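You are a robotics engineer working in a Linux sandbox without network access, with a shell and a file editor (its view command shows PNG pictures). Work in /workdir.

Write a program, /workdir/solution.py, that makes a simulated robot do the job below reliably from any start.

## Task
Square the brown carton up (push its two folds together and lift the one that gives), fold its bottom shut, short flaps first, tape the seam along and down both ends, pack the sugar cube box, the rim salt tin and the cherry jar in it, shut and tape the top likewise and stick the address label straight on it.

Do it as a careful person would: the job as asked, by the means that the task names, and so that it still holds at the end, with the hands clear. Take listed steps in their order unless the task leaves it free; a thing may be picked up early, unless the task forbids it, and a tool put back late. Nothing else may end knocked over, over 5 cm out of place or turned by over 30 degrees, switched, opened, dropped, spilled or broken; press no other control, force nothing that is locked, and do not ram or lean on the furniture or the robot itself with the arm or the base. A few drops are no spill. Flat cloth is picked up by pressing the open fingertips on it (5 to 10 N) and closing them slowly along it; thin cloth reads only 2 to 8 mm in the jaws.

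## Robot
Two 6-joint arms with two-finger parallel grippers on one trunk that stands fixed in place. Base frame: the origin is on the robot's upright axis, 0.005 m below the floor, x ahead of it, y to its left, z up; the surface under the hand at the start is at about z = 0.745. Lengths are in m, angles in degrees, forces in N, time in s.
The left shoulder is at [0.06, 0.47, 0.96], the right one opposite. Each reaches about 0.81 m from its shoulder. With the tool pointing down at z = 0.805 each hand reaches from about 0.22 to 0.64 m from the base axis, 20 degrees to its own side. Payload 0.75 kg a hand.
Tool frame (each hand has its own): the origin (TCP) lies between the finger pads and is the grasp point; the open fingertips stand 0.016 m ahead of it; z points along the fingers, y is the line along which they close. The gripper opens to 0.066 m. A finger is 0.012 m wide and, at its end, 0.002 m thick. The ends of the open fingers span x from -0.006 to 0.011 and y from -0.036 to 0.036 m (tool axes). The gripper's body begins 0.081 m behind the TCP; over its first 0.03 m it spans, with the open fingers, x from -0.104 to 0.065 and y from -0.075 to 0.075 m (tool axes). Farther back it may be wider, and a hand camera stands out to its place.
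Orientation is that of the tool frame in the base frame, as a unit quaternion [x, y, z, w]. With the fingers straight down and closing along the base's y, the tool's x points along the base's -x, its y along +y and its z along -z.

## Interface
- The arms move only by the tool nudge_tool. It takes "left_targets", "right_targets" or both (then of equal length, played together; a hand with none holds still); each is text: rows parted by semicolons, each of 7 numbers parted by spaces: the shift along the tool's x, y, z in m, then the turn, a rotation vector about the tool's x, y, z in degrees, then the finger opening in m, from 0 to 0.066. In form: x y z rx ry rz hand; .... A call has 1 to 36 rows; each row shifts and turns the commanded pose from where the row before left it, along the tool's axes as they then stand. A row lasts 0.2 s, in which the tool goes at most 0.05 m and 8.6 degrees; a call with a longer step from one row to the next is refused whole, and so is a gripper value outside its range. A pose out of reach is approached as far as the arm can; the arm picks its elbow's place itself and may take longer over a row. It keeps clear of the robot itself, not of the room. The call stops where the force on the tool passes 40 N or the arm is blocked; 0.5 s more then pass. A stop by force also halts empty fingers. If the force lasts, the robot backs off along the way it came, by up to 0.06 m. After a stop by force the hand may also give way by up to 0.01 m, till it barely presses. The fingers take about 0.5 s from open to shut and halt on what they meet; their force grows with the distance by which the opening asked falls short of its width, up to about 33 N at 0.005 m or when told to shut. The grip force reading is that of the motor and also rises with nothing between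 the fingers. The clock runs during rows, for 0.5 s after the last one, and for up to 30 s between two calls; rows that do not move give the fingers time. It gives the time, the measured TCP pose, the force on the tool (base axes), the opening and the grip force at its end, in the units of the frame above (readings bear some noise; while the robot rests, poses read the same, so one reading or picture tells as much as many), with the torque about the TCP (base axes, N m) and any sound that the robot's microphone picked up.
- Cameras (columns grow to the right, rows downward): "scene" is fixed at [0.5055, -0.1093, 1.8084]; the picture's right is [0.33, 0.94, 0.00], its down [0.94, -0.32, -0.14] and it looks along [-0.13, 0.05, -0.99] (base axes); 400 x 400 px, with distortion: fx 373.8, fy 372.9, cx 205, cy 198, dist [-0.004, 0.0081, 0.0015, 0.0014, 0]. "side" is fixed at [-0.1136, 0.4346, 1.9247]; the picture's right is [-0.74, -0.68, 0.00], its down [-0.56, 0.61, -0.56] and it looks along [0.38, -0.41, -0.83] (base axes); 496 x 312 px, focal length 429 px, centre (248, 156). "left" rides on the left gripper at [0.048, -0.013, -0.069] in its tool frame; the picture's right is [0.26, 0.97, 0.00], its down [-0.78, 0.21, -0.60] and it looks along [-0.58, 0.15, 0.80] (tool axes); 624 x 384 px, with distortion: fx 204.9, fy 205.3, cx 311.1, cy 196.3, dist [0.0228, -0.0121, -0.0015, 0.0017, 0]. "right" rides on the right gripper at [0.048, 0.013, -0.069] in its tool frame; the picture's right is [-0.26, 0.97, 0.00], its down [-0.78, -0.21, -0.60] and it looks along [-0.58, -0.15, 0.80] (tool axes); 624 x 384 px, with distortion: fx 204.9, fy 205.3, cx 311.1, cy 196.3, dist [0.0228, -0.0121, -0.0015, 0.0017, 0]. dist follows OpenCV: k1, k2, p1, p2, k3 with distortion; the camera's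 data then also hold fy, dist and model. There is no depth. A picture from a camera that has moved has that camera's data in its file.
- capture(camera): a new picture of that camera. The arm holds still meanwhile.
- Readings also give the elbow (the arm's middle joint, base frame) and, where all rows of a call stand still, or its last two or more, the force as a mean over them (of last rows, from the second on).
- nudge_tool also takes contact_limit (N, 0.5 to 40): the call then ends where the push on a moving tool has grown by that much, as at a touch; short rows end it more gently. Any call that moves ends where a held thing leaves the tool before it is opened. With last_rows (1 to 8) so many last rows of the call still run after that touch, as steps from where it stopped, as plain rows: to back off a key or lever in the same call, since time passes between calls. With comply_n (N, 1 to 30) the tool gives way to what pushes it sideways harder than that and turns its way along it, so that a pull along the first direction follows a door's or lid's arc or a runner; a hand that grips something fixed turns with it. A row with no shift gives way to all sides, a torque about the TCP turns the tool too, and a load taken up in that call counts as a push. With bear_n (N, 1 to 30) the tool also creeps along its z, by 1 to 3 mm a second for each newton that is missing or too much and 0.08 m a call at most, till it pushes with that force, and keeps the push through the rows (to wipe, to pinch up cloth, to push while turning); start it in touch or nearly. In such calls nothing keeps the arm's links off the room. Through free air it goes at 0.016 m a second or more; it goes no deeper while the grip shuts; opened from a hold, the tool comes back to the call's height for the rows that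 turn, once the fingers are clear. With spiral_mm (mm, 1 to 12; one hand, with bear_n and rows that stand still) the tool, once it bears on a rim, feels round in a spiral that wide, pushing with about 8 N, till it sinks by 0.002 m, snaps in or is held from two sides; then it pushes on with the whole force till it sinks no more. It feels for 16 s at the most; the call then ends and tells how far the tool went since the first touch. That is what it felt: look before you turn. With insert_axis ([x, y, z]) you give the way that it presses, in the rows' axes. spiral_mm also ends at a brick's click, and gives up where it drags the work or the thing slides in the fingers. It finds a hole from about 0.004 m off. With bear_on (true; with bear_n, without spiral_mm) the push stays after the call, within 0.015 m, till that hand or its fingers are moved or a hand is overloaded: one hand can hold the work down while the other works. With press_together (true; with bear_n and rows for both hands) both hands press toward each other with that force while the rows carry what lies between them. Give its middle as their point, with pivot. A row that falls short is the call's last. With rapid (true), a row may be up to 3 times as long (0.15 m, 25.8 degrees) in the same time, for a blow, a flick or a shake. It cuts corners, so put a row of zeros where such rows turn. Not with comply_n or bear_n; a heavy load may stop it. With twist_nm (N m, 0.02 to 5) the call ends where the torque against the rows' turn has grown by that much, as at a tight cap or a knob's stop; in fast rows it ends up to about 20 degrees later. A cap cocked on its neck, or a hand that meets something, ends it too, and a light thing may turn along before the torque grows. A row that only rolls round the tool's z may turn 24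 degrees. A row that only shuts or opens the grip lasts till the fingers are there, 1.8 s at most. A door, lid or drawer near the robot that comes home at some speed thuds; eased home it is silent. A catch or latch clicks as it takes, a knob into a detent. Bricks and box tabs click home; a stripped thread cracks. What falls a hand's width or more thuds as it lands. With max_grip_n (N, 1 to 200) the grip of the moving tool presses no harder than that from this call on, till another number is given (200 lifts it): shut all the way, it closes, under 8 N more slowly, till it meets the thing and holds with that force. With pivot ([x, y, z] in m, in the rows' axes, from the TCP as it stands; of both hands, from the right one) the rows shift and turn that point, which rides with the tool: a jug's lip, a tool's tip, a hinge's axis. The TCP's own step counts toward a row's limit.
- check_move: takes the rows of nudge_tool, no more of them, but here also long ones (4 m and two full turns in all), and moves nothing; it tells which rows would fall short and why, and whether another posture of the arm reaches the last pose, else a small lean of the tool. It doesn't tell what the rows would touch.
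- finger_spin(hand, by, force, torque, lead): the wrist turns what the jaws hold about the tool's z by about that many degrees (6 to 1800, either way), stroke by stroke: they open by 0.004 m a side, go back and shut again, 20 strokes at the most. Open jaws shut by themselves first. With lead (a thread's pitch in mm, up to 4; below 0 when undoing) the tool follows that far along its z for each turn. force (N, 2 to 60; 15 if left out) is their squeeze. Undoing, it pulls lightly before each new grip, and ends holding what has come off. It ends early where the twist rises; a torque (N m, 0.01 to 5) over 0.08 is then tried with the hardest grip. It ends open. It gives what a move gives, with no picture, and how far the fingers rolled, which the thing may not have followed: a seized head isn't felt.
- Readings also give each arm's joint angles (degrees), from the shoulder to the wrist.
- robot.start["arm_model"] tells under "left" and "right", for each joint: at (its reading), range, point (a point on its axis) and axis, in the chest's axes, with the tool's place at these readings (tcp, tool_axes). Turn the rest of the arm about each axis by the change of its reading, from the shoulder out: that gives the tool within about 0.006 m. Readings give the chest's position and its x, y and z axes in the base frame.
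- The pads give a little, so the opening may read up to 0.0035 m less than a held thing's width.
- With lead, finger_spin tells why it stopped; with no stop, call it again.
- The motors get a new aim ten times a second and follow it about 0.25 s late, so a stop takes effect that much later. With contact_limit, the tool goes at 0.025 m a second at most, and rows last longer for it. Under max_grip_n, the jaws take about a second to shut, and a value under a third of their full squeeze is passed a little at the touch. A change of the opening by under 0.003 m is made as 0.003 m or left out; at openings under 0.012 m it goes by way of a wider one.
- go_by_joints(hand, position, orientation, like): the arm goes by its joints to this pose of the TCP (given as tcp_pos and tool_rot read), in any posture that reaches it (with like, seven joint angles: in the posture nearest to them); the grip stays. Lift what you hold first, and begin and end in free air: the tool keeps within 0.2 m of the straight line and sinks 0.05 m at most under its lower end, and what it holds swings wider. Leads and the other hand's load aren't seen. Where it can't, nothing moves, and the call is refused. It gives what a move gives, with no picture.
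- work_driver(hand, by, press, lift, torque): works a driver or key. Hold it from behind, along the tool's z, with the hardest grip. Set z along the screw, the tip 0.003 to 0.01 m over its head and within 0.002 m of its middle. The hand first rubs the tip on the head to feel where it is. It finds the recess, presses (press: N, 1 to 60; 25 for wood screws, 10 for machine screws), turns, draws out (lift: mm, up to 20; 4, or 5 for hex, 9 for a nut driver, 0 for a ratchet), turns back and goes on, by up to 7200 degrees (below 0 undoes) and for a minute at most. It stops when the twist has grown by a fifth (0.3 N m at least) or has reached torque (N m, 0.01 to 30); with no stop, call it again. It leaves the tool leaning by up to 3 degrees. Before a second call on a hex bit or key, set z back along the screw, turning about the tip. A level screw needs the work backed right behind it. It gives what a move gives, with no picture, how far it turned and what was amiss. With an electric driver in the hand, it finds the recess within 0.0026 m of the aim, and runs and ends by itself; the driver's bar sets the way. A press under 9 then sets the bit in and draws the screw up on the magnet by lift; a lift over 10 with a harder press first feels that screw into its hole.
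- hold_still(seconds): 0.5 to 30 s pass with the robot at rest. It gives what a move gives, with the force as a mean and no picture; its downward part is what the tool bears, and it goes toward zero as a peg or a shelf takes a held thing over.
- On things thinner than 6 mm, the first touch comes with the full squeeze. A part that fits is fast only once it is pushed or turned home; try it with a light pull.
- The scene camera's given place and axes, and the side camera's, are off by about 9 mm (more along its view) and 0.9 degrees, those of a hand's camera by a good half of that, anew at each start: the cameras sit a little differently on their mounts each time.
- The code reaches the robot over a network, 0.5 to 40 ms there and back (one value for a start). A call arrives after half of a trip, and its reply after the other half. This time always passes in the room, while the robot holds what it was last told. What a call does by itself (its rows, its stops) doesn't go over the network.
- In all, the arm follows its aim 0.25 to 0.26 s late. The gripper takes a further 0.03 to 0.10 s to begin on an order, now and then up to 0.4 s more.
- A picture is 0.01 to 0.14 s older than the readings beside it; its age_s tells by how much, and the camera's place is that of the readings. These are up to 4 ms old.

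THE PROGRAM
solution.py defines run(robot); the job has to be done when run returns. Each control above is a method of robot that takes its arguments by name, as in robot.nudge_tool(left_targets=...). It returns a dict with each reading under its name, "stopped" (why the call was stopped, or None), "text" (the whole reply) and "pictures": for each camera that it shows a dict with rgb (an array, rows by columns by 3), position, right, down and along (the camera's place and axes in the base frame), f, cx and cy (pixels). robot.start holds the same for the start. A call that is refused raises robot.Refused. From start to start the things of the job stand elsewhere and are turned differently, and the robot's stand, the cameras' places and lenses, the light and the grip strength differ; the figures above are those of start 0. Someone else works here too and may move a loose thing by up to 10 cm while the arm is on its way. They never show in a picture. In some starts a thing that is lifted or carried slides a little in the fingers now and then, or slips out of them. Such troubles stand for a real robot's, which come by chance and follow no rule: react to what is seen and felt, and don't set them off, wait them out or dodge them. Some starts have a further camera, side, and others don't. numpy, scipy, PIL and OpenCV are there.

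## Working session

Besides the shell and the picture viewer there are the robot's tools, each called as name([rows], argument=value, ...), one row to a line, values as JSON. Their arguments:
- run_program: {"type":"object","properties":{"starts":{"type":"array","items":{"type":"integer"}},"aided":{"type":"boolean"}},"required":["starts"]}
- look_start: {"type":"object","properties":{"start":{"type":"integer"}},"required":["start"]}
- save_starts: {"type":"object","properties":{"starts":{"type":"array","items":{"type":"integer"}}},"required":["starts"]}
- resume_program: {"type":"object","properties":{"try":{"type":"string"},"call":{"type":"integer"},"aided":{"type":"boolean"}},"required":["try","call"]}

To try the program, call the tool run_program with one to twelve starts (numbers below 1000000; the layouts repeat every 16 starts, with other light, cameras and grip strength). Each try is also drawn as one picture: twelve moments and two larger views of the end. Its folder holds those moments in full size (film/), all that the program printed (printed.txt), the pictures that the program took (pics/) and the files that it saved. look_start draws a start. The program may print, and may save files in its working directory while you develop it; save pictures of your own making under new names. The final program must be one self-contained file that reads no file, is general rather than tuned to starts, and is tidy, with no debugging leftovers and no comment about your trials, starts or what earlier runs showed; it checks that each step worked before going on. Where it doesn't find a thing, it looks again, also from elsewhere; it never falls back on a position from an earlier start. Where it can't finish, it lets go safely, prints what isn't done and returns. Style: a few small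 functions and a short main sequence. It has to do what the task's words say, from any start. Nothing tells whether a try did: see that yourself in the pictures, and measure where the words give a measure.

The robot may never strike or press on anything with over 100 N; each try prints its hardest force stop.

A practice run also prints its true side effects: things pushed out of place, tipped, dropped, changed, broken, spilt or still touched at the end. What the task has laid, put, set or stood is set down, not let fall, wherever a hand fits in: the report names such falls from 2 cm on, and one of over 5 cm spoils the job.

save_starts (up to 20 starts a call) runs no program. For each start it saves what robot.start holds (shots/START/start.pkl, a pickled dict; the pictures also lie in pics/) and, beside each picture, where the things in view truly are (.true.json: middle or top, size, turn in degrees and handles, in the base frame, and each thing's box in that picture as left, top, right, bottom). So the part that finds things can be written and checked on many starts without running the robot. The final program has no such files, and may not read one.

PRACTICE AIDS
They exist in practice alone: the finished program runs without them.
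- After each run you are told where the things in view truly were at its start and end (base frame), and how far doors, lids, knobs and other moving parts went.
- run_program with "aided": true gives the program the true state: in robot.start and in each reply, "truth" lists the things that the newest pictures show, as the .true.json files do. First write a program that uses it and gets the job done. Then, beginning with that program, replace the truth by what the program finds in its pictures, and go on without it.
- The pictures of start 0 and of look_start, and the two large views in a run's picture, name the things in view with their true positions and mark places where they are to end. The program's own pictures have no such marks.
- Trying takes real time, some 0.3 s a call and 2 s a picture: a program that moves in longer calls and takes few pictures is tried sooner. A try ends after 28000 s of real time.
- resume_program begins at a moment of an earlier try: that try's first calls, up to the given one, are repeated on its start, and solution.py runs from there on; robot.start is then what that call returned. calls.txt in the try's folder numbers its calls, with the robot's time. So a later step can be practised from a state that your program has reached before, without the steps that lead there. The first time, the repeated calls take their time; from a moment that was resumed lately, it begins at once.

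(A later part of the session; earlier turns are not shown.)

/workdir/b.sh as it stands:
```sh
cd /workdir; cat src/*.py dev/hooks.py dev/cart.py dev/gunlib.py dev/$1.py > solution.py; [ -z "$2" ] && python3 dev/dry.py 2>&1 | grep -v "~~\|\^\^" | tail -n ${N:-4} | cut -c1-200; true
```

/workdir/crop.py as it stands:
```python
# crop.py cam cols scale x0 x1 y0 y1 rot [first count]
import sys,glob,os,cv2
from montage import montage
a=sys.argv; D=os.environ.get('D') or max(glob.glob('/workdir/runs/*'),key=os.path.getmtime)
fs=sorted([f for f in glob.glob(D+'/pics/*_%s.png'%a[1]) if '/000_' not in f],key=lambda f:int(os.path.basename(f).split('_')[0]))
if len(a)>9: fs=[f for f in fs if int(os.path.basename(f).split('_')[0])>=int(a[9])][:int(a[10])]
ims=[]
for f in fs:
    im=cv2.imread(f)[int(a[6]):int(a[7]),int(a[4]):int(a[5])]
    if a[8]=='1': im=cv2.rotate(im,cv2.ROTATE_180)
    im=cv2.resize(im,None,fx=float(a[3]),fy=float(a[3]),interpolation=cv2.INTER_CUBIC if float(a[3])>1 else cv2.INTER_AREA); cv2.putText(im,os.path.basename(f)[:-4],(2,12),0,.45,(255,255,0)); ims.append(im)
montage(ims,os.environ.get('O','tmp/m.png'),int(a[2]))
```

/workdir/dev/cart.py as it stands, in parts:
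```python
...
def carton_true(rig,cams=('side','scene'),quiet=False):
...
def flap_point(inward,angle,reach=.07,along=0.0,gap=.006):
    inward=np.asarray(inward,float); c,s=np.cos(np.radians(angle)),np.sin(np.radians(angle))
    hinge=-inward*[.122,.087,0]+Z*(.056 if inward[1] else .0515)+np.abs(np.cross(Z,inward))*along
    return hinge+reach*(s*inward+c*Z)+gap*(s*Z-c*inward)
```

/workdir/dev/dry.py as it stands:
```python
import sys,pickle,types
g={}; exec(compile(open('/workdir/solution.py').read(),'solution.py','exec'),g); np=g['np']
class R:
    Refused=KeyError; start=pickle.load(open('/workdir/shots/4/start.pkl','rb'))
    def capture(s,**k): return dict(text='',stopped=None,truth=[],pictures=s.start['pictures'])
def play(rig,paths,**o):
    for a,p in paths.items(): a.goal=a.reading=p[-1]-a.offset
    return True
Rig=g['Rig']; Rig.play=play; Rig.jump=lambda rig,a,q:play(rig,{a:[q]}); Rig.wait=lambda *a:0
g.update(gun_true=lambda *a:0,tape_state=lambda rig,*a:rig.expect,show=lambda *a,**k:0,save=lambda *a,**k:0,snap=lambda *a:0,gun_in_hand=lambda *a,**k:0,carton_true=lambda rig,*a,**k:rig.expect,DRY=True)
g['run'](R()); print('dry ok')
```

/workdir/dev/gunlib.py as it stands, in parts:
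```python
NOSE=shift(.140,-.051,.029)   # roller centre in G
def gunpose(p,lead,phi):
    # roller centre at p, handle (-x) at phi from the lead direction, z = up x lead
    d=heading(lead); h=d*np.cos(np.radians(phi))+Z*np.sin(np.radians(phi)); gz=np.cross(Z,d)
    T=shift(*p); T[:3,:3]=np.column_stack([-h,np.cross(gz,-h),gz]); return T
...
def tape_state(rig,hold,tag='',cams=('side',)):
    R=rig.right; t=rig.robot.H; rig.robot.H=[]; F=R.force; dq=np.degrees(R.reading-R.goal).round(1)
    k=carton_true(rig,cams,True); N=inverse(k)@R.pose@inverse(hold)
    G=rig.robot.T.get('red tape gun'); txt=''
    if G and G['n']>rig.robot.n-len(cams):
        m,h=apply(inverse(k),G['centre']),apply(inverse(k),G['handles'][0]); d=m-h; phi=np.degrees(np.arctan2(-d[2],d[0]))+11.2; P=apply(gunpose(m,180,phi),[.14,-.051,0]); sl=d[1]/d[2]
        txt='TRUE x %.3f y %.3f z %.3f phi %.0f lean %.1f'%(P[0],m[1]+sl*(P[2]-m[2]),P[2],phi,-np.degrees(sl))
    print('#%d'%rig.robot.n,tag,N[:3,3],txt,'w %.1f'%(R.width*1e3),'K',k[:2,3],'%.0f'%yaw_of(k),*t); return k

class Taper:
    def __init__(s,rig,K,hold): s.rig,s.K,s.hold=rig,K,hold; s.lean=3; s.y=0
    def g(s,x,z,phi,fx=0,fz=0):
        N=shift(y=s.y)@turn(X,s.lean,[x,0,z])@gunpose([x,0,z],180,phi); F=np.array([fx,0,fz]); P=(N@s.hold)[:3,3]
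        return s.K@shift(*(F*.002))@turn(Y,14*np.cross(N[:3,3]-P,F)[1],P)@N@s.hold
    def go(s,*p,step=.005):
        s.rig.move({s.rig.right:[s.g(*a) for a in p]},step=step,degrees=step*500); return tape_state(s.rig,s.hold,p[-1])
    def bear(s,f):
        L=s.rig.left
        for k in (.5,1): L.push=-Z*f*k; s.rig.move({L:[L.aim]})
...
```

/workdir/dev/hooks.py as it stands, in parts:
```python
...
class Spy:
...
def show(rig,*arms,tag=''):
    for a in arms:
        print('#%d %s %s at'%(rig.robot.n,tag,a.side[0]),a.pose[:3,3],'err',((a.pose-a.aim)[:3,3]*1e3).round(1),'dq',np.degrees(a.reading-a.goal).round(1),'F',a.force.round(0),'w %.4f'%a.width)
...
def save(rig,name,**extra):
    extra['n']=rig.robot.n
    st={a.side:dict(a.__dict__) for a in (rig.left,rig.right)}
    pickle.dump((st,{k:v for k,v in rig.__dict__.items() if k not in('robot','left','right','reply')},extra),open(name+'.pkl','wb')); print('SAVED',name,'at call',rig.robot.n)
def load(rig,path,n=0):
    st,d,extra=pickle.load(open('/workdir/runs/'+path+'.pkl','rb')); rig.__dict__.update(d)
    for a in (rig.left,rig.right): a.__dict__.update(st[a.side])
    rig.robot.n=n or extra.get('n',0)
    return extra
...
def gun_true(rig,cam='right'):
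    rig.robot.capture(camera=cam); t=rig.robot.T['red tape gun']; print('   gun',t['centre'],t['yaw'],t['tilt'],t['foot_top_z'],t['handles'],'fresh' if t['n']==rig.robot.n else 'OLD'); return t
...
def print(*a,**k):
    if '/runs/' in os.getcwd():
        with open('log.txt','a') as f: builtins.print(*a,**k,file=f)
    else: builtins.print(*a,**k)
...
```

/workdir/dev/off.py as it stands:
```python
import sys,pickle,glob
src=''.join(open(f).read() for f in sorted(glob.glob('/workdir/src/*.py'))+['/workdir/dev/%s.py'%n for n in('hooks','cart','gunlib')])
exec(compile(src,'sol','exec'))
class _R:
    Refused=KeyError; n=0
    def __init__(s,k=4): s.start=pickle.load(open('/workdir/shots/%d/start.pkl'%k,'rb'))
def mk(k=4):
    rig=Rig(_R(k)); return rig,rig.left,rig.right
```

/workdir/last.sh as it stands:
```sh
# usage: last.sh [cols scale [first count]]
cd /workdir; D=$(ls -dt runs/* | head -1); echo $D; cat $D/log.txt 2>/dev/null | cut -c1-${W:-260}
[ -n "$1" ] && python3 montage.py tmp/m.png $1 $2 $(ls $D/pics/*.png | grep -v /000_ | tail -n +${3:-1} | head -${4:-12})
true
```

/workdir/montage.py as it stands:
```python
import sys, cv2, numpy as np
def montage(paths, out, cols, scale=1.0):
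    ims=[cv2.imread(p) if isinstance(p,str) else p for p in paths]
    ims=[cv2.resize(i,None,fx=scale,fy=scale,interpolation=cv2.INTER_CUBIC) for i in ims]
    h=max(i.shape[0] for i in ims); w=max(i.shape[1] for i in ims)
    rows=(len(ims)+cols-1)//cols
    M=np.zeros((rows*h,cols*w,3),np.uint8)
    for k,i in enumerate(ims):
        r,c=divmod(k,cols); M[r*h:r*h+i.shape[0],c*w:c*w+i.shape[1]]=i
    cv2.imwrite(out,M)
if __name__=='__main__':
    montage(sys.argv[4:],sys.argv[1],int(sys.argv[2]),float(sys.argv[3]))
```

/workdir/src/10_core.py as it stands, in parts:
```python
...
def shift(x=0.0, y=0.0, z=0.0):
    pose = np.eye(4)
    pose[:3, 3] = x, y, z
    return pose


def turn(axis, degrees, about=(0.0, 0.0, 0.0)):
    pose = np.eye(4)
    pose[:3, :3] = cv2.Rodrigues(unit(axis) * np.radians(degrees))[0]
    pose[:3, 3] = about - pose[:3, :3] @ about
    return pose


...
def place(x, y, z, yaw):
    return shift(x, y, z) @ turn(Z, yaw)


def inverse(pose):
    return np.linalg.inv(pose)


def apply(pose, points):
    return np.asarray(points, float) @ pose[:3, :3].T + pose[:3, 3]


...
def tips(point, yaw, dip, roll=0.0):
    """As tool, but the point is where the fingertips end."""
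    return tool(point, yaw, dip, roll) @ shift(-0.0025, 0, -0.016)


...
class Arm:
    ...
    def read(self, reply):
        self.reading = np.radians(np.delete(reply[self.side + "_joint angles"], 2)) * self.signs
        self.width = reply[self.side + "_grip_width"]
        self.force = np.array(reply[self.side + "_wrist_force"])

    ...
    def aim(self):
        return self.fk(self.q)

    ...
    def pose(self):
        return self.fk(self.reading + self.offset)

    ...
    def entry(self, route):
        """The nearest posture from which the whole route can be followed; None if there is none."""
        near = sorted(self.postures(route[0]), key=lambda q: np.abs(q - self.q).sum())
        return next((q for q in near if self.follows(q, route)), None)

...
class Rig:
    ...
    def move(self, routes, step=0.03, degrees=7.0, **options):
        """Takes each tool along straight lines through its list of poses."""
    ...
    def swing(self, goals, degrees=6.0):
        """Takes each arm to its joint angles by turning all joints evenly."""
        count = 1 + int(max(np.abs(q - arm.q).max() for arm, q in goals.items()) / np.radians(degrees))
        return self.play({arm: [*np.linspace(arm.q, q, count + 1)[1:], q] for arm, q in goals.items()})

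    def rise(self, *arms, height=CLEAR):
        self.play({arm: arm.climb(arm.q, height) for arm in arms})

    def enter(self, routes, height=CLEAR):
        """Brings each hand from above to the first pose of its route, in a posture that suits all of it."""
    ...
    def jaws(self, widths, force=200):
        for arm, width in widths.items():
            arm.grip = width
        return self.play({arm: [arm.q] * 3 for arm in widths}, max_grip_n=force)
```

View /workdir/tmp/m.png

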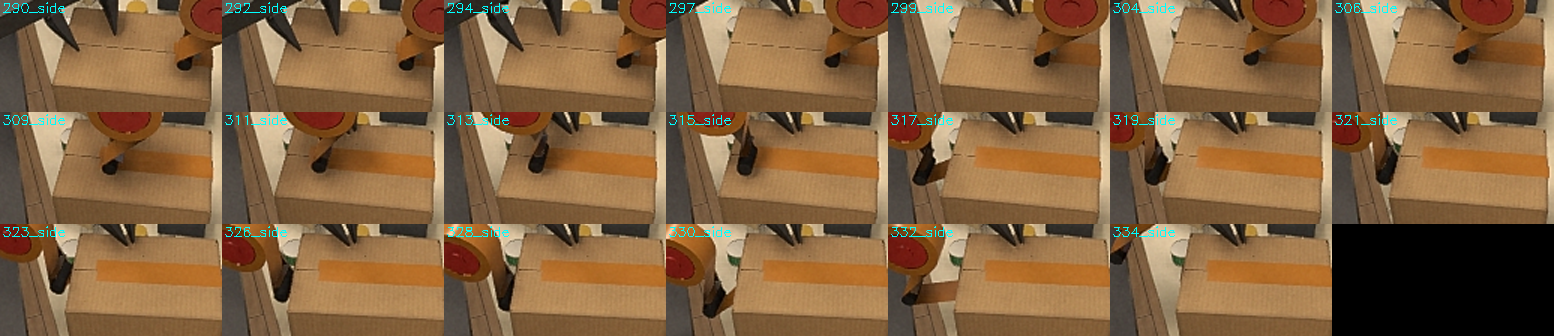

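```bash
cd /workdir && python3 - <<'E'
s=open('dev/gunlib.py').read()
s=s.replace("sl=d[1]/d[2]","sl=d[1]/.0934").replace("m[1]+sl*(P[2]-m[2])","m[1]+sl*.14").replace("-np.degrees(sl)","np.degrees(sl)")
a=s.index("        N=shift(y=s.y)"); b=s.index("    def go(")
s=s[:a]+'''        N=gunpose([x,s.y,z],180,phi); F=np.array([fx,0,fz]); T=N@s.hold; P=apply(T,[0,0,.012]); ax=T[:3,0]
        return s.K@shift(*(F*.002))@turn(ax,20*np.cross(N[:3,3]-P,F)@ax,P)@turn(T[:3,1],s.lean,P)@T
'''+s[b:]
s=s.replace("s.lean=3","s.lean=0")
s+='''
def true_hold(rig,hold):
    if 'DRY' in globals(): return inverse(NOSE)@turn(Y,-20,[-.033,0,.022])@NOSE@hold
    rig.robot.capture(camera='side'); t=rig.robot.T['red tape gun']; G=rig.right.pose@inverse(NOSE@hold)
    a=apply(inverse(G),t['centre']); d=a-apply(inverse(G),t['handles'][0]); print('   in hand',a,np.degrees(np.arctan2(d[2],d[0])))
    return inverse(shift(a[0],0,a[2])@turn(Y,-np.degrees(np.arctan2(d[2],d[0])))@shift(z=-.029)@NOSE)@NOSE@hold
'''
open('dev/gunlib.py','w').write(s)
E
cat > dev/e27.py <<'E'
def run(robot):
    rig=Rig(Spy(robot)); L,R=rig.left,rig.right
    x=load(rig,'037_start4/shut'); K=rig.expect=x['K']
    G=place(.472,-.561,.742,12); T=G@tips([-.032,-.019,.022],0,56,180); R.grip=.04
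    hold=inverse(G@NOSE)@T
    rig.enter({R:[shift(z=.08)@T,T]}); rig.move({R:[T]}); show(rig,R); rig.jaws({R:0}); R.load=(.42,apply(inverse(hold),[-.13,.05,0]))
    rig.move({R:[shift(z=.09)@T]},step=.008); show(rig,R); hold=true_hold(rig,hold)
    rig.move({R:[shift(z=.30)@T]}); t=Taper(rig,K,hold); go,g=t.go,t.g
    q=R.entry([g(.18,.12,95),g(.14,.01,95),g(.137,.07,90),g(0,.07,80),g(-.137,.07,50),g(-.137,0,20)])
    rig.swing({R:q},4); go((.16,.005,102),step=.015); save(rig,'ready',K=K,hold=hold)
    go((W,.005,102)); t.bear(16)
    go((W,.005,102,-4.5)); go((W,.048,102,-4.5)); go((W,H,100,-3)); go((.095,H,84,0,-7)); go((.06,H,80,0,-7))
    L.push=0*Z; side=K@tips([-.02,.056,.058],-50,40); L.grip=.01
    rig.move({L:[shift(z=.025)@L.aim,shift(z=.02)@side,side]},step=.01); t.bear(22)
    go((-.02,H,80,0,-7)); go((-.10,H,80,0,-7)); save(rig,'edge',K=K,hold=hold);  go((-.122,H,80,0,-7)); go((-.122,H,78)); go((-.13,H,45),(-.14,.064,25),(-.14,.054,20))
    go((-W,.054,20,4)); go((-W,.054,20,5.5)); go((-W,.025,20,5.5)); go((-W,0,20,5.5)); go((-W,0,20));go((-W-.04,0,60));go((-W-.08,0,70)); go((-W-.08,.1,70))
E
sh b.sh e27
```

```text
    count = 1 + int(max(np.abs(q - arm.q).max() for arm, q in goals.items()) / np.radians(degrees))
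  File "solution.py", line 311, in <genexpr>
    count = 1 + int(max(np.abs(q - arm.q).max() for arm, q in goals.items()) / np.radians(degrees))
TypeError: unsupported operand type(s) for -: 'NoneType' and 'float'
```

```bash
cd /workdir && sed -i 's/g(.18,.12,95)/g(.16,.10,88)/' dev/e27.py && sh b.sh e27
```

```text
dry ok
```

resume_program(try="037_start4", call=209, aided=true)

```text
start 4: the program ran to its end; ended at 356 s after 57 calls; force stops 0; side effects: gift carton back bottom is still touched; gift gun is still touched; picture: runs/049_start4/film.png
truly, at the start (base frame, m): brown carton middle [0.401, -0.137, 0.744], turned -88.0 degrees; sugar cube box middle [0.337, 0.19, 0.759], turned 132.0 degrees; brown carton inside top [0.352, -0.139, 0.831], turned -88.0 degrees; rim salt tin middle [0.296, 0.061, 0.759], turned 123.0 degrees; cherry jar middle [0.429, 0.044, 0.772], turned 159.0 degrees; address label middle [0.541, 0.134, 0.817], turned -113.0 degrees; brown carton left bottom flap middle [0.305, -0.105, 0.751], turned to 0.0 degrees (shut 90.0, open 0.0); brown carton front bottom flap middle [0.302, -0.14, 0.744], turned to 0.0 degrees (shut 90.0, open 0.0); brown carton left wall middle [0.4, -0.102, 0.751], turned to 2.0 degrees (shut 90.0, open 0.0); brown carton back bottom flap middle [0.307, -0.31, 0.754], turned to 0.0 degrees (shut 90.0, open 0.0); brown carton back wall middle [0.406, -0.307, 0.754], turned to 178.0 degrees (shut 90.0, open 0.0); brown carton left top flap middle [0.495, -0.099, 0.751], turned to 0.0 degrees (shut 90.0, open 0.0); label feeder middle [0.565, 0.123, 0.78], turned -113.0 degrees; brown carton front top flap middle [0.5, -0.134, 0.744], turned to 0.0 degrees (shut 90.0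, open 0.0); brown carton back top flap middle [0.505, -0.304, 0.754], turned to 0.0 degrees (shut 90.0, open 0.0)
truly, at the end (base frame, m): brown carton middle [0.344, -0.276, 0.884], turned -23.0 degrees; sugar cube box middle [0.337, 0.19, 0.759], turned 132.0 degrees; brown carton inside top [0.378, -0.196, 0.933], turned -23.0 degrees; rim salt tin middle [0.296, 0.061, 0.759], turned 123.0 degrees; cherry jar middle [0.436, 0.049, 0.772], turned 161.0 degrees; address label middle [0.541, 0.134, 0.817], turned -113.0 degrees; brown carton back bottom flap middle [0.391, -0.154, 0.939], turned to 90.3 degrees (shut 90.0, open 0.0); red tape gun middle [0.169, -0.115, 1.123], turned -28.0 degrees; brown carton back wall middle [0.408, -0.115, 0.884], turned to 88.8 degrees (shut 90.0, open 0.0); brown carton left bottom flap middle [0.304, -0.164, 0.935], turned to 90.0 degrees (shut 90.0, open 0.0); brown carton front bottom flap middle [0.361, -0.236, 0.939], turned to 90.2 degrees (shut 90.0, open 0.0); brown carton right bottom flap middle [0.448, -0.227, 0.935], turned to 90.0 degrees (shut 90.0, open 0.0); brown carton left wall middle [0.264, -0.148, 0.884], turned to 91.2 degrees (shut 90.0, open 0.0); brown carton back top flap middle [0.407, -0.116, 0.785], turned to 2.5 degrees (shut 90.0, open 0.0); brown carton right wall middle [0.489, -0.243, 0.884], turned to 91.2 degrees (shut 90.0, open 0.0); brown carton left top flap middle [0.264, -0.148, 0.789], turned to -0.0 degrees (shut 90.0, open 0.0)
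truly, parts that move: brown carton left bottom flap turns from 90 (shut) to 0 (open) degrees: 0 at the start, 0 to 90 on the way, 90 at the end; brown carton front bottom flap turns from 90 (shut) to 0 (open) degrees: 0 at the start, 0 to 90.3 on the way, 90.2 at the end; brown carton left wall turns from 90 (shut) to 0 (open) degrees: 2 at the start, 2 to 91.3 on the way, 91.2 at the end; brown carton back bottom flap turns from 90 (shut) to 0 (open) degrees: 0 at the start, 0 to 90.3 on the way, 90.3 at the end; brown carton back wall turns from 90 (shut) to 0 (open) degrees: 178 at the start, 88.7 to 178 on the way, 88.8 at the end; brown carton left top flap turns from 90 (shut) to 0 (open) degrees: 0 at the start, 0 to 0 on the way, -0 at the end; brown carton front top flap turns from 90 (shut) to 0 (open) degrees: 0 at the start, 0 to 2.1 on the way, 2.1 at the end; brown carton back top flap turns from 90 (shut) to 0 (open) degrees: 0 at the start, -0.1 to 2.5 on the way, 2.5 at the end
```

```bash
cd /workdir && W=170 ./last.sh; python3 crop.py side 7 1.5 150 298 130 205 0 285 14
```

```text
runs/049_start4
#214  r at [ 0.434 -0.589  0.775] err [-0.3 -0.3 -1.3] dq [-0.   0.2 -0.   0.4 -0.1 -0.2] F [-2.  1.  6.] w 0.0396
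#216  r at [ 0.434 -0.589  0.866] err [ 0.4 -0.1  0.3] dq [-0.   0.  -0.1  0.   0.1  0. ] F [  0.   3. -15.] w 0.0218
   in hand [ 0.001 -0.     0.018] -21.259113881450393
#222 (0.16, 0.005, 102) [ 0.161 -0.     0.007] TRUE x 0.160 y 0.002 z 0.011 phi 102 lean -0.4 w 21.8 K [ 0.373 -0.194] -22
SAVED ready at call 222
#224 (0.1365, 0.005, 102) [0.137 0.    0.003] TRUE x 0.136 y 0.003 z 0.007 phi 103 lean -0.1 w 21.8 K [ 0.373 -0.194] -22
#228 (0.1365, 0.005, 102, -4.5) [ 0.119 -0.01   0.017] TRUE x 0.133 y 0.002 z 0.013 phi 104 lean 1.4 w 23.3 K [ 0.372 -0.194] -22 227:rip
#230 (0.1365, 0.048, 102, -4.5) [ 0.118 -0.005  0.06 ] TRUE x 0.134 y 0.009 z 0.051 phi 104 lean 1.0 w 23.7 K [ 0.369 -0.196] -24 229:rip
#232 (0.1365, 0.0705, 100, -3) [0.117 0.005 0.086] TRUE x 0.113 y 0.010 z 0.085 phi 107 lean 0.3 w 21.8 K [ 0.369 -0.196] -24
#234 (0.095, 0.0705, 84, 0, -7) [0.105 0.011 0.071] TRUE x 0.101 y 0.006 z 0.071 phi 83 lean 0.2 w 21.8 K [ 0.369 -0.196] -24 233:rip
#236 (0.06, 0.0705, 80, 0, -7) [0.07  0.009 0.072] TRUE x 0.067 y 0.005 z 0.071 phi 79 lean 0.4 w 21.8 K [ 0.369 -0.196] -24 235:rip, rip
#241 (-0.02, 0.0705, 80, 0, -7) [-0.01   0.006  0.072] TRUE x -0.013 y 0.001 z 0.071 phi 79 lean 0.3 w 21.8 K [ 0.37  -0.194] -24 240:rip, rip
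#243 (-0.1, 0.0705, 80, 0, -7) [-0.09   0.005  0.072] TRUE x -0.092 y -0.000 z 0.071 phi 79 lean 0.9 w 21.8 K [ 0.37  -0.194] -24 242:rip, rip
SAVED edge at call 243
#245 (-0.122, 0.0705, 80, 0, -7) [-0.113  0.004  0.072] TRUE x -0.114 y -0.002 z 0.070 phi 79 lean 0.3 w 21.8 K [ 0.37  -0.194] -24 244:rip
#247 (-0.122, 0.0705, 78) [-0.119 -0.001  0.078] TRUE x -0.120 y -0.008 z 0.077 phi 78 lean -0.8 w 21.8 K [ 0.37  -0.194] -24
#250 (-0.14, 0.054, 20) [-0.139 -0.003  0.053] TRUE x -0.138 y -0.006 z 0.047 phi 22 lean 1.2 w 21.8 K [ 0.37  -0.193] -24
#252 (-0.1365, 0.054, 20, 4) [-0.131  0.003  0.061] TRUE x -0.140 y -0.011 z 0.035 phi 25 lean -0.3 w 24.1 K [ 0.372 -0.193] -24 251:rip
#254 (-0.1365, 0.054, 20, 5.5) [-0.131  0.004  0.065] TRUE x -0.140 y -0.017 z 0.037 phi 24 lean -3.1 w 24.4 K [ 0.376 -0.196] -23 253:rip
#256 (-0.1365, 0.025, 20, 5.5) [-0.131  0.006  0.039] TRUE x -0.140 y -0.015 z 0.011 phi 23 lean -2.6 w 24.4 K [ 0.376 -0.196] -23 255:rip
#258 (-0.1365, 0, 20, 5.5) [-0.131  0.006  0.015] TRUE x -0.140 y -0.015 z -0.013 phi 23 lean -2.6 w 24.4 K [ 0.376 -0.196] -23
#260 (-0.1365, 0, 20) [-0.143 -0.001  0.   ] TRUE x -0.154 y -0.021 z -0.025 phi 29 lean -4.4 w 24.4 K [ 0.376 -0.196] -23
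#262 (-0.17650000000000002, 0, 60) [-0.182  0.001  0.002] TRUE x -0.204 y -0.008 z -0.009 phi 68 lean -0.6 w 23.7 K [ 0.376 -0.196] -23
#264 (-0.21650000000000003, 0, 70) [-0.221 -0.     0.001] TRUE x -0.244 y -0.008 z -0.004 phi 78 lean -0.9 w 23.7 K [ 0.376 -0.196] -23 263:snap
#266 (-0.21650000000000003, 0.1, 70) [-0.22  -0.002  0.098] TRUE x -0.242 y -0.012 z 0.092 phi 77 lean -2.0 w 23.7 K [ 0.376 -0.196] -23
```

View /workdir/tmp/m.png

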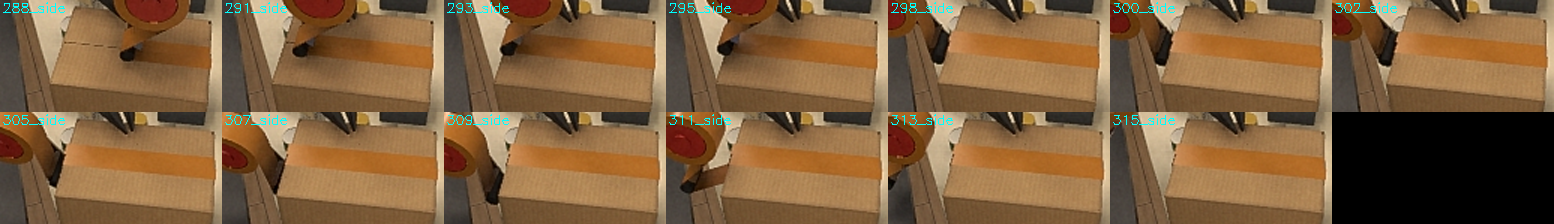

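```bash
cd /workdir && cat dev/top.py && cat dev/lib.py | head -40 && cat > tmp/lay.py <<'E'
import json,glob,numpy as np,cv2,pickle
LAY={}
for k in range(16):
    T={}
    for f in glob.glob('/workdir/shots/%d/pics/000_*.true.json'%k):
        d=json.load(open(f))
        for t in (d if isinstance(d,list) else d['things']): T[t['name']]=t
    LAY[k]=T
    print(k,*['%s %s %d |'%(n.split()[-1],T[n]['centre'][:2],T[n]['yaw']) for n in ('brown carton','sugar cube box','rim salt tin','cherry jar','label feeder','red tape gun','leaflet') if n in T])
print(LAY[2].get('leaflet'))
pickle.dump(LAY,open('/workdir/dev/lay.pkl','wb'))
E
python3 tmp/lay.py
```

```text
exec(open('/workdir/dev/lib.py').read())
sys.path.insert(0,'/workdir')
from montage import montage
ims=[]
for s in range(16):
    st=pickle.load(open('/workdir/shots/%d/start.pkl'%s,'rb')); T=truth(s); z=T['brown carton']['foot_top_z'][0] if 'brown carton' in T else .74
    vs=[View(st['pictures'][c]) for c in ('scene','side') if c in st['pictures']]
    v=min(vs,key=lambda v:v.pose[2,2])
    res=.0035; xs=np.arange(.95,0,-res); ys=np.arange(.5,-.85,-res); G=np.stack(np.meshgrid(xs,ys,indexing='ij'),-1)
    uv=v.project(np.dstack([G,0*G[...,0]+z])).astype(np.float32); im=cv2.remap(v.rgb[...,::-1].copy(),uv[...,0],uv[...,1],cv2.INTER_CUBIC)
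    P=lambda x,y:(int((.5-y)/res),int((.95-x)/res))
    for x in np.arange(0,1,.1):
        for y in np.arange(-.8,.5,.1): cv2.circle(im,P(x,y),2 if abs(y)<.01 or abs(x-.4)<.01 else 0,(255,0,0),-1)
    for n in ('sugar cube box','rim salt tin','cherry jar','label feeder'):
        if n in T: cv2.circle(im,P(*T[n]['centre'][:2]),int(T[n]['size'][0]/2/res),(0,0,255))
    cv2.putText(im,'%d z%.3f'%(s,z),(2,14),0,.5,(0,255,255)); ims.append(im)
montage(ims,'/workdir/tmp/m.png',4)
import glob,sys
sys.path.insert(0,'/workdir')
from montage import montage
for f in sorted(glob.glob('/workdir/src/*.py'))+['/workdir/dev/hooks.py']: exec(compile(open(f).read(),f,'exec'))
import json
def truth(s):
    T={}
    for f in glob.glob(f'/workdir/shots/{s}/pics/*.true.json'):
        for t in json.load(open(f))['things']: T[t['name']]=t
    return T
0 carton [0.407, -0.194] -92 | box [0.505, -0.037] -11 | tin [0.382, 0.242] -99 | jar [0.388, -0.016] -57 | feeder [0.517, 0.12] -92 |
1 carton [0.339, -0.181] -87 | box [0.223, 0.058] -87 | tin [0.376, 0.214] -84 | jar [0.233, 0.195] 18 | feeder [0.457, 0.1] -87 |
2 carton [0.353, -0.16] -89 | box [0.475, 0.249] -107 | tin [0.427, 0.068] 107 | jar [0.583, 0.188] 15 | feeder [0.626, 0.029] -130 | gun [0.537, -0.555] -7 |
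3 carton [0.374, -0.162] -68 | box [0.329, 0.062] 62 | tin [0.456, 0.11] 39 | jar [0.566, 0.241] 96 | feeder [0.597, 0.076] -73 |
4 carton [0.401, -0.137] -88 | box [0.337, 0.19] 132 | tin [0.296, 0.061] 123 | jar [0.429, 0.044] 159 | feeder [0.565, 0.123] -113 |
5 carton [0.485, -0.222] -89 | box [0.289, -0.013] -69 | tin [0.437, 0.182] 88 | jar [0.337, 0.171] -63 | feeder [0.59, 0.082] -69 | leaflet [0.766, -0.254] -86 |
6 carton [0.332, -0.089] -99 | box [0.272, 0.153] -134 | tin [0.368, 0.335] 2 | jar [0.362, 0.087] 25 | feeder [0.519, 0.116] -114 | leaflet [0.622, -0.214] -96 |
7 carton [0.382, -0.078] -95 | box [0.458, 0.107] 32 | tin [0.45, 0.222] 19 | jar [0.562, 0.022] -137 | feeder [0.678, 0.135] -132 | leaflet [0.763, -0.361] -106 |
8 carton [0.444, -0.218] -76 | box [0.275, 0.048] 111 | tin [0.368, 0.016] 179 | jar [0.333, 0.168] -142 | feeder [0.506, 0.08] -76 |
9 carton [0.25, -0.17] -92 | box [0.351, 0.035] -36 | tin [0.323, 0.247] 69 | jar [0.349, 0.159] 45 | feeder [0.515, 0.055] -91 |
10 carton [0.295, -0.142] -73 | box [0.253, 0.182] -98 | tin [0.28, 0.069] -123 | jar [0.341, 0.259] -133 | feeder [0.459, 0.081] -85 |
11 carton [0.422, -0.202] -116 | box [0.411, 0.032] 36 | tin [0.476, 0.147] 161 | jar [0.373, 0.178] -94 | feeder [0.599, 0.107] -118 |
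12 carton [0.382, -0.264] -102 | box [0.381, 0.129] -148 | tin [0.513, 0.12] 7 | jar [0.453, 0.032] 77 | feeder [0.566, -0.021] -102 | leaflet [0.736, -0.424] -102 |
13 carton [0.393, -0.155] -94 | box [0.305, 0.096] -94 | tin [0.392, 0.019] 4 | jar [0.341, 0.19] -159 | feeder [0.542, 0.111] -94 |
14 carton [0.339, -0.093] -91 | box [0.24, 0.155] -91 | tin [0.388, 0.073] -108 | jar [0.471, 0.057] 162 | feeder [0.477, 0.179] -91 |
15 carton [0.3, -0.109] -97 | box [0.459, 0.177] 112 | tin [0.473, 0.035] -62 | jar [0.317, 0.14] 146 | feeder [0.588, 0.162] -109 |
None
```

```bash
cd /workdir && python3 dev/top.py; python3 -c "
import pickle; L=pickle.load(open('dev/lay.pkl','rb')); print(L[6]['leaflet'],L[12]['leaflet']); print([t for n,t in L[0].items() if 'goal' in n or 'inside' in n])"
```

```text
{'name': 'leaflet', 'centre': [0.622, -0.214, 0.877], 'size': [0.42, 0.193, 0.265], 'yaw': -96.0, 'tilt': 0, 'foot_top_z': [0.744, 1.01], 'box': [-30, 84, 133, 291]} {'name': 'leaflet', 'centre': [0.736, -0.424, 0.878], 'size': [0.42, 0.193, 0.265], 'yaw': -102.0, 'tilt': 0, 'foot_top_z': [0.745, 1.01], 'box': [-34, 139, 107, 350]}
[{'name': 'brown carton inside', 'top': [0.357, -0.192, 0.833], 'size': [0.228, 0.158], 'yaw': -92.0}]
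```

View /workdir/tmp/m.png

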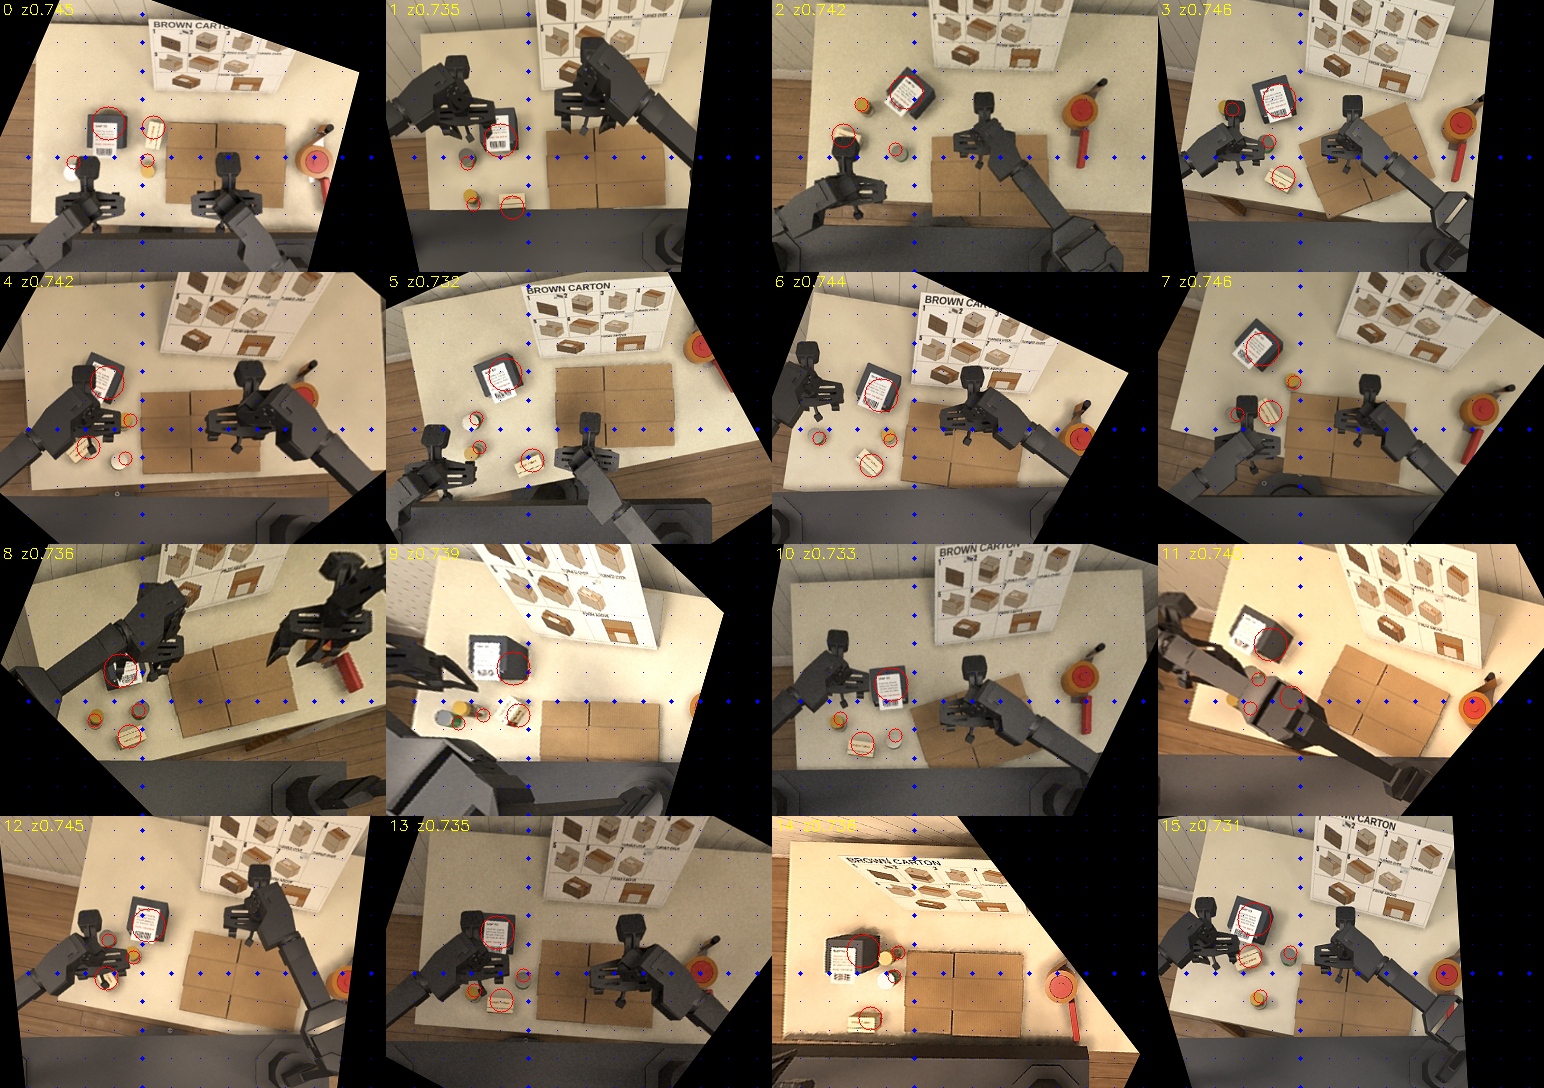

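```bash
cd /workdir && cat >> dev/gunlib.py <<'E'

def shut(rig,K):
    L,R=rig.left,rig.right
    def where(*arms):
        show(rig,*arms); return carton_true(rig)
    p=lambda a,x=-.085:K@shift(x,.087,.056)@turn(X,a)@tips([0,0,.058],0,12)
    L.grip=.05; R.grip=0.0
    rig.enter({L:[p(0,-.16),p(-12),p(70)]}); rig.move({L:[p(0)]},step=.012); rig.jaws({L:0}); rig.move({L:[p(-12)]}); where(L)
    arc=lambda i,a,**k:K@tips(flap_point(i,a,np.interp(a,[0,130],[.066,.06]),.006,**k),0,90)
    for i in (X,-X):
        rt=[arc(i,0,gap=.03)]+[arc(i,a,gap=.003) for a in range(0,131,10)]
        rig.enter({R:rt},K[2,3]+.19); rig.move({R:rt},step=.012); where(R); rig.move({R:[K@tips([0,.006,.09],0,90)@shift(x=i[0]*.04)]})
    w=lambda z:K@shift(.016,-.062,.0515-.012+z)@turn(X,-8)@tips([0,0,0],0,70,90)
    R.grip=.066
    rig.enter({R:[w(.11),w(0)]},K[2,3]+.19); rig.move({R:[w(-.008)]},step=.01); where(R)
    rig.move({L:[p(a) for a in range(0,71,10)]},step=.008,degrees=4); where(L)
    rig.move({R:[w(.12)]},step=.012); where(R); R.grip=.03
    r=lambda a,**k:K@tips(flap_point(Y,a,np.interp(a,[40,70],[.07,.06]),np.interp(a,[70,80],[-.06,.05]),**k),90,np.interp(a,[0,60,80,90],[45,60,60,80]))
    rig.enter({R:[r(0,gap=.04),r(90)]},K[2,3]+.19)
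    rig.move({R:[r(a,gap=.002) for a in range(0,91,10)]},step=.01); where(R)
    rig.jaws({L:.02}); rig.move({L:[L.aim@shift(z=-.07)]}); K=where(L); L.grip=.066
    l=lambda a,**k:K@tips(flap_point(-Y,a,.064,-.05,**k),-28,40)@shift(0,-.034,0)
    rig.enter({L:[l(25,gap=.03),l(90)]},K[2,3]+.19)
    rig.move({L:[l(a,gap=.003) for a in range(30,91,10)]},step=.01); L.push=-8*Z; rig.move({L:[L.aim]})
    rig.rise(R); return where(L)
def tape(rig,K,G):
    L,R=rig.left,rig.right
    T=G@tips([-.032,-.019,.020],0,56,180); R.grip=.04; hold=inverse(G@NOSE)@T
    rig.enter({R:[shift(z=.08)@T,T]}); rig.move({R:[T]}); rig.jaws({R:0}); R.load=(.42,apply(inverse(hold),[-.13,.05,0]))
    rig.move({R:[shift(z=.09)@T]},step=.008); hold=true_hold(rig,hold)
    rig.move({R:[shift(z=.30)@T]}); t=Taper(rig,K,hold); go,g=t.go,t.g; up=R.q
    q=R.entry([g(.17,.10,100),g(.14,.01,130),g(.137,.07,90),g(0,.07,80),g(-.137,.07,50),g(-.137,0,15)])
    rig.swing({R:q},4); go((.16,.005,118),step=.015)
    go((W,.005,118)); t.bear(18)
    go((W,.005,118,-4.5)); go((W,.048,118,-4.5)); go((W,H,110,-3)); go((.095,H,84,0,-7)); go((.06,H,80,0,-7))
    L.push=0*Z; side=K@tips([-.03,.066,.058],-35,32,-30); L.grip=0
    rig.move({L:[shift(z=.025)@L.aim,shift(z=.02)@side,side]},step=.01); t.bear(22); show(rig,L)
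    go((-.02,H,80,0,-7)); go((-.122,H,80,0,-7)); go((-.122,H,78),(-.13,H,45),(-.14,.064,25),(-.14,.056,22))
    go((-W,.056,22,4.5)); go((-W,.03,22,4.5)); go((-W,0.01,22,4.5)); go((-W-.005,.01,40)); go((-W-.012,-.005,65)); go((-W-.03,-.02,75)); go((-W-.09,0,75)); go((-W-.08,.1,75))
    L.push=0*Z; rig.move({L:[shift(z=.05)@side]})
    rig.move({R:[g(0,.15,80)]}); rig.swing({R:up},4); rig.move({R:[shift(z=.07)@T]}); rig.move({R:[T]},step=.006); R.load=(0,0*Z); rig.jaws({R:.045}); rig.move({R:[shift(z=.1)@T]}); gun_true(rig,'side')
    rig.rise(L,R); return carton_true(rig)
E
cat > dev/e28.py <<'E'
def run(robot):
    rig=Rig(Spy(robot)); L,R=rig.left,rig.right
    K=rig.expect=load(rig,'028_start4/up',60)['K']
    K=shut(rig,K); save(rig,'shut',K=K)
    K=tape(rig,K,place(.472,-.561,.742,12)); save(rig,'taped',K=K)
E
N=8 sh b.sh e28; python3 -c "
exec(open('dev/off.py').read()); print(apply(tips([-.03,.066,.058],-35,32,-30),[[0,.07,-.07],[0,-.07,-.07],[-.105,0,-.09],[.067,0,-.07]]))"
```

```text
dry ok
[[-0.069  0.168  0.076]
 [-0.108  0.048  0.135]
 [-0.032  0.133  0.193]
 [-0.132  0.098  0.056]]
```

```bash
cd /workdir && ls && cat b.sh && wc -l src/* dev/* | tail -60
```

```text
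b.sh
crop.py
dev
last.sh
montage.py
pics
runs
shots
solution.py
src
stack.py
start0
tmp
cd /workdir; cat src/*.py dev/hooks.py dev/cart.py dev/gunlib.py dev/$1.py > solution.py; [ -z "$2" ] && python3 dev/dry.py 2>&1 | grep -v "~~\|\^\^" | tail -n ${N:-4} | cut -c1-200; true
   333 src/10_core.py
    49 src/20_view.py
    29 dev/an1.py
    22 dev/an2.py
    16 dev/an3.py
    59 dev/an4.py
    28 dev/an5.py
    19 dev/an6.py
    27 dev/cart.py
    11 dev/dry.py
    29 dev/e1.py
    27 dev/e10.py
    23 dev/e11.py
    18 dev/e12.py
    23 dev/e13.py
    15 dev/e14.py
    29 dev/e15.py
    17 dev/e16.py
    18 dev/e17.py
    20 dev/e18.py
    20 dev/e19.py
    25 dev/e2.py
    17 dev/e20.py
    18 dev/e21.py
    12 dev/e22.py
     9 dev/e23.py
     9 dev/e24.py
    25 dev/e25.py
    10 dev/e26.py
    16 dev/e27.py
     5 dev/e28.py
    37 dev/e3.py
    18 dev/e4.py
    11 dev/e5.py
    30 dev/e6.py
    11 dev/e7.py
    19 dev/e8.py
    21 dev/e9.py
    77 dev/gunlib.py
    63 dev/hooks.py
    33 dev/kin.py
   221 dev/lay.pkl
    10 dev/lib.py
    43 dev/lib0.py
     8 dev/off.py
    17 dev/top.py
    20 dev/vis0.py
  1617 total
```

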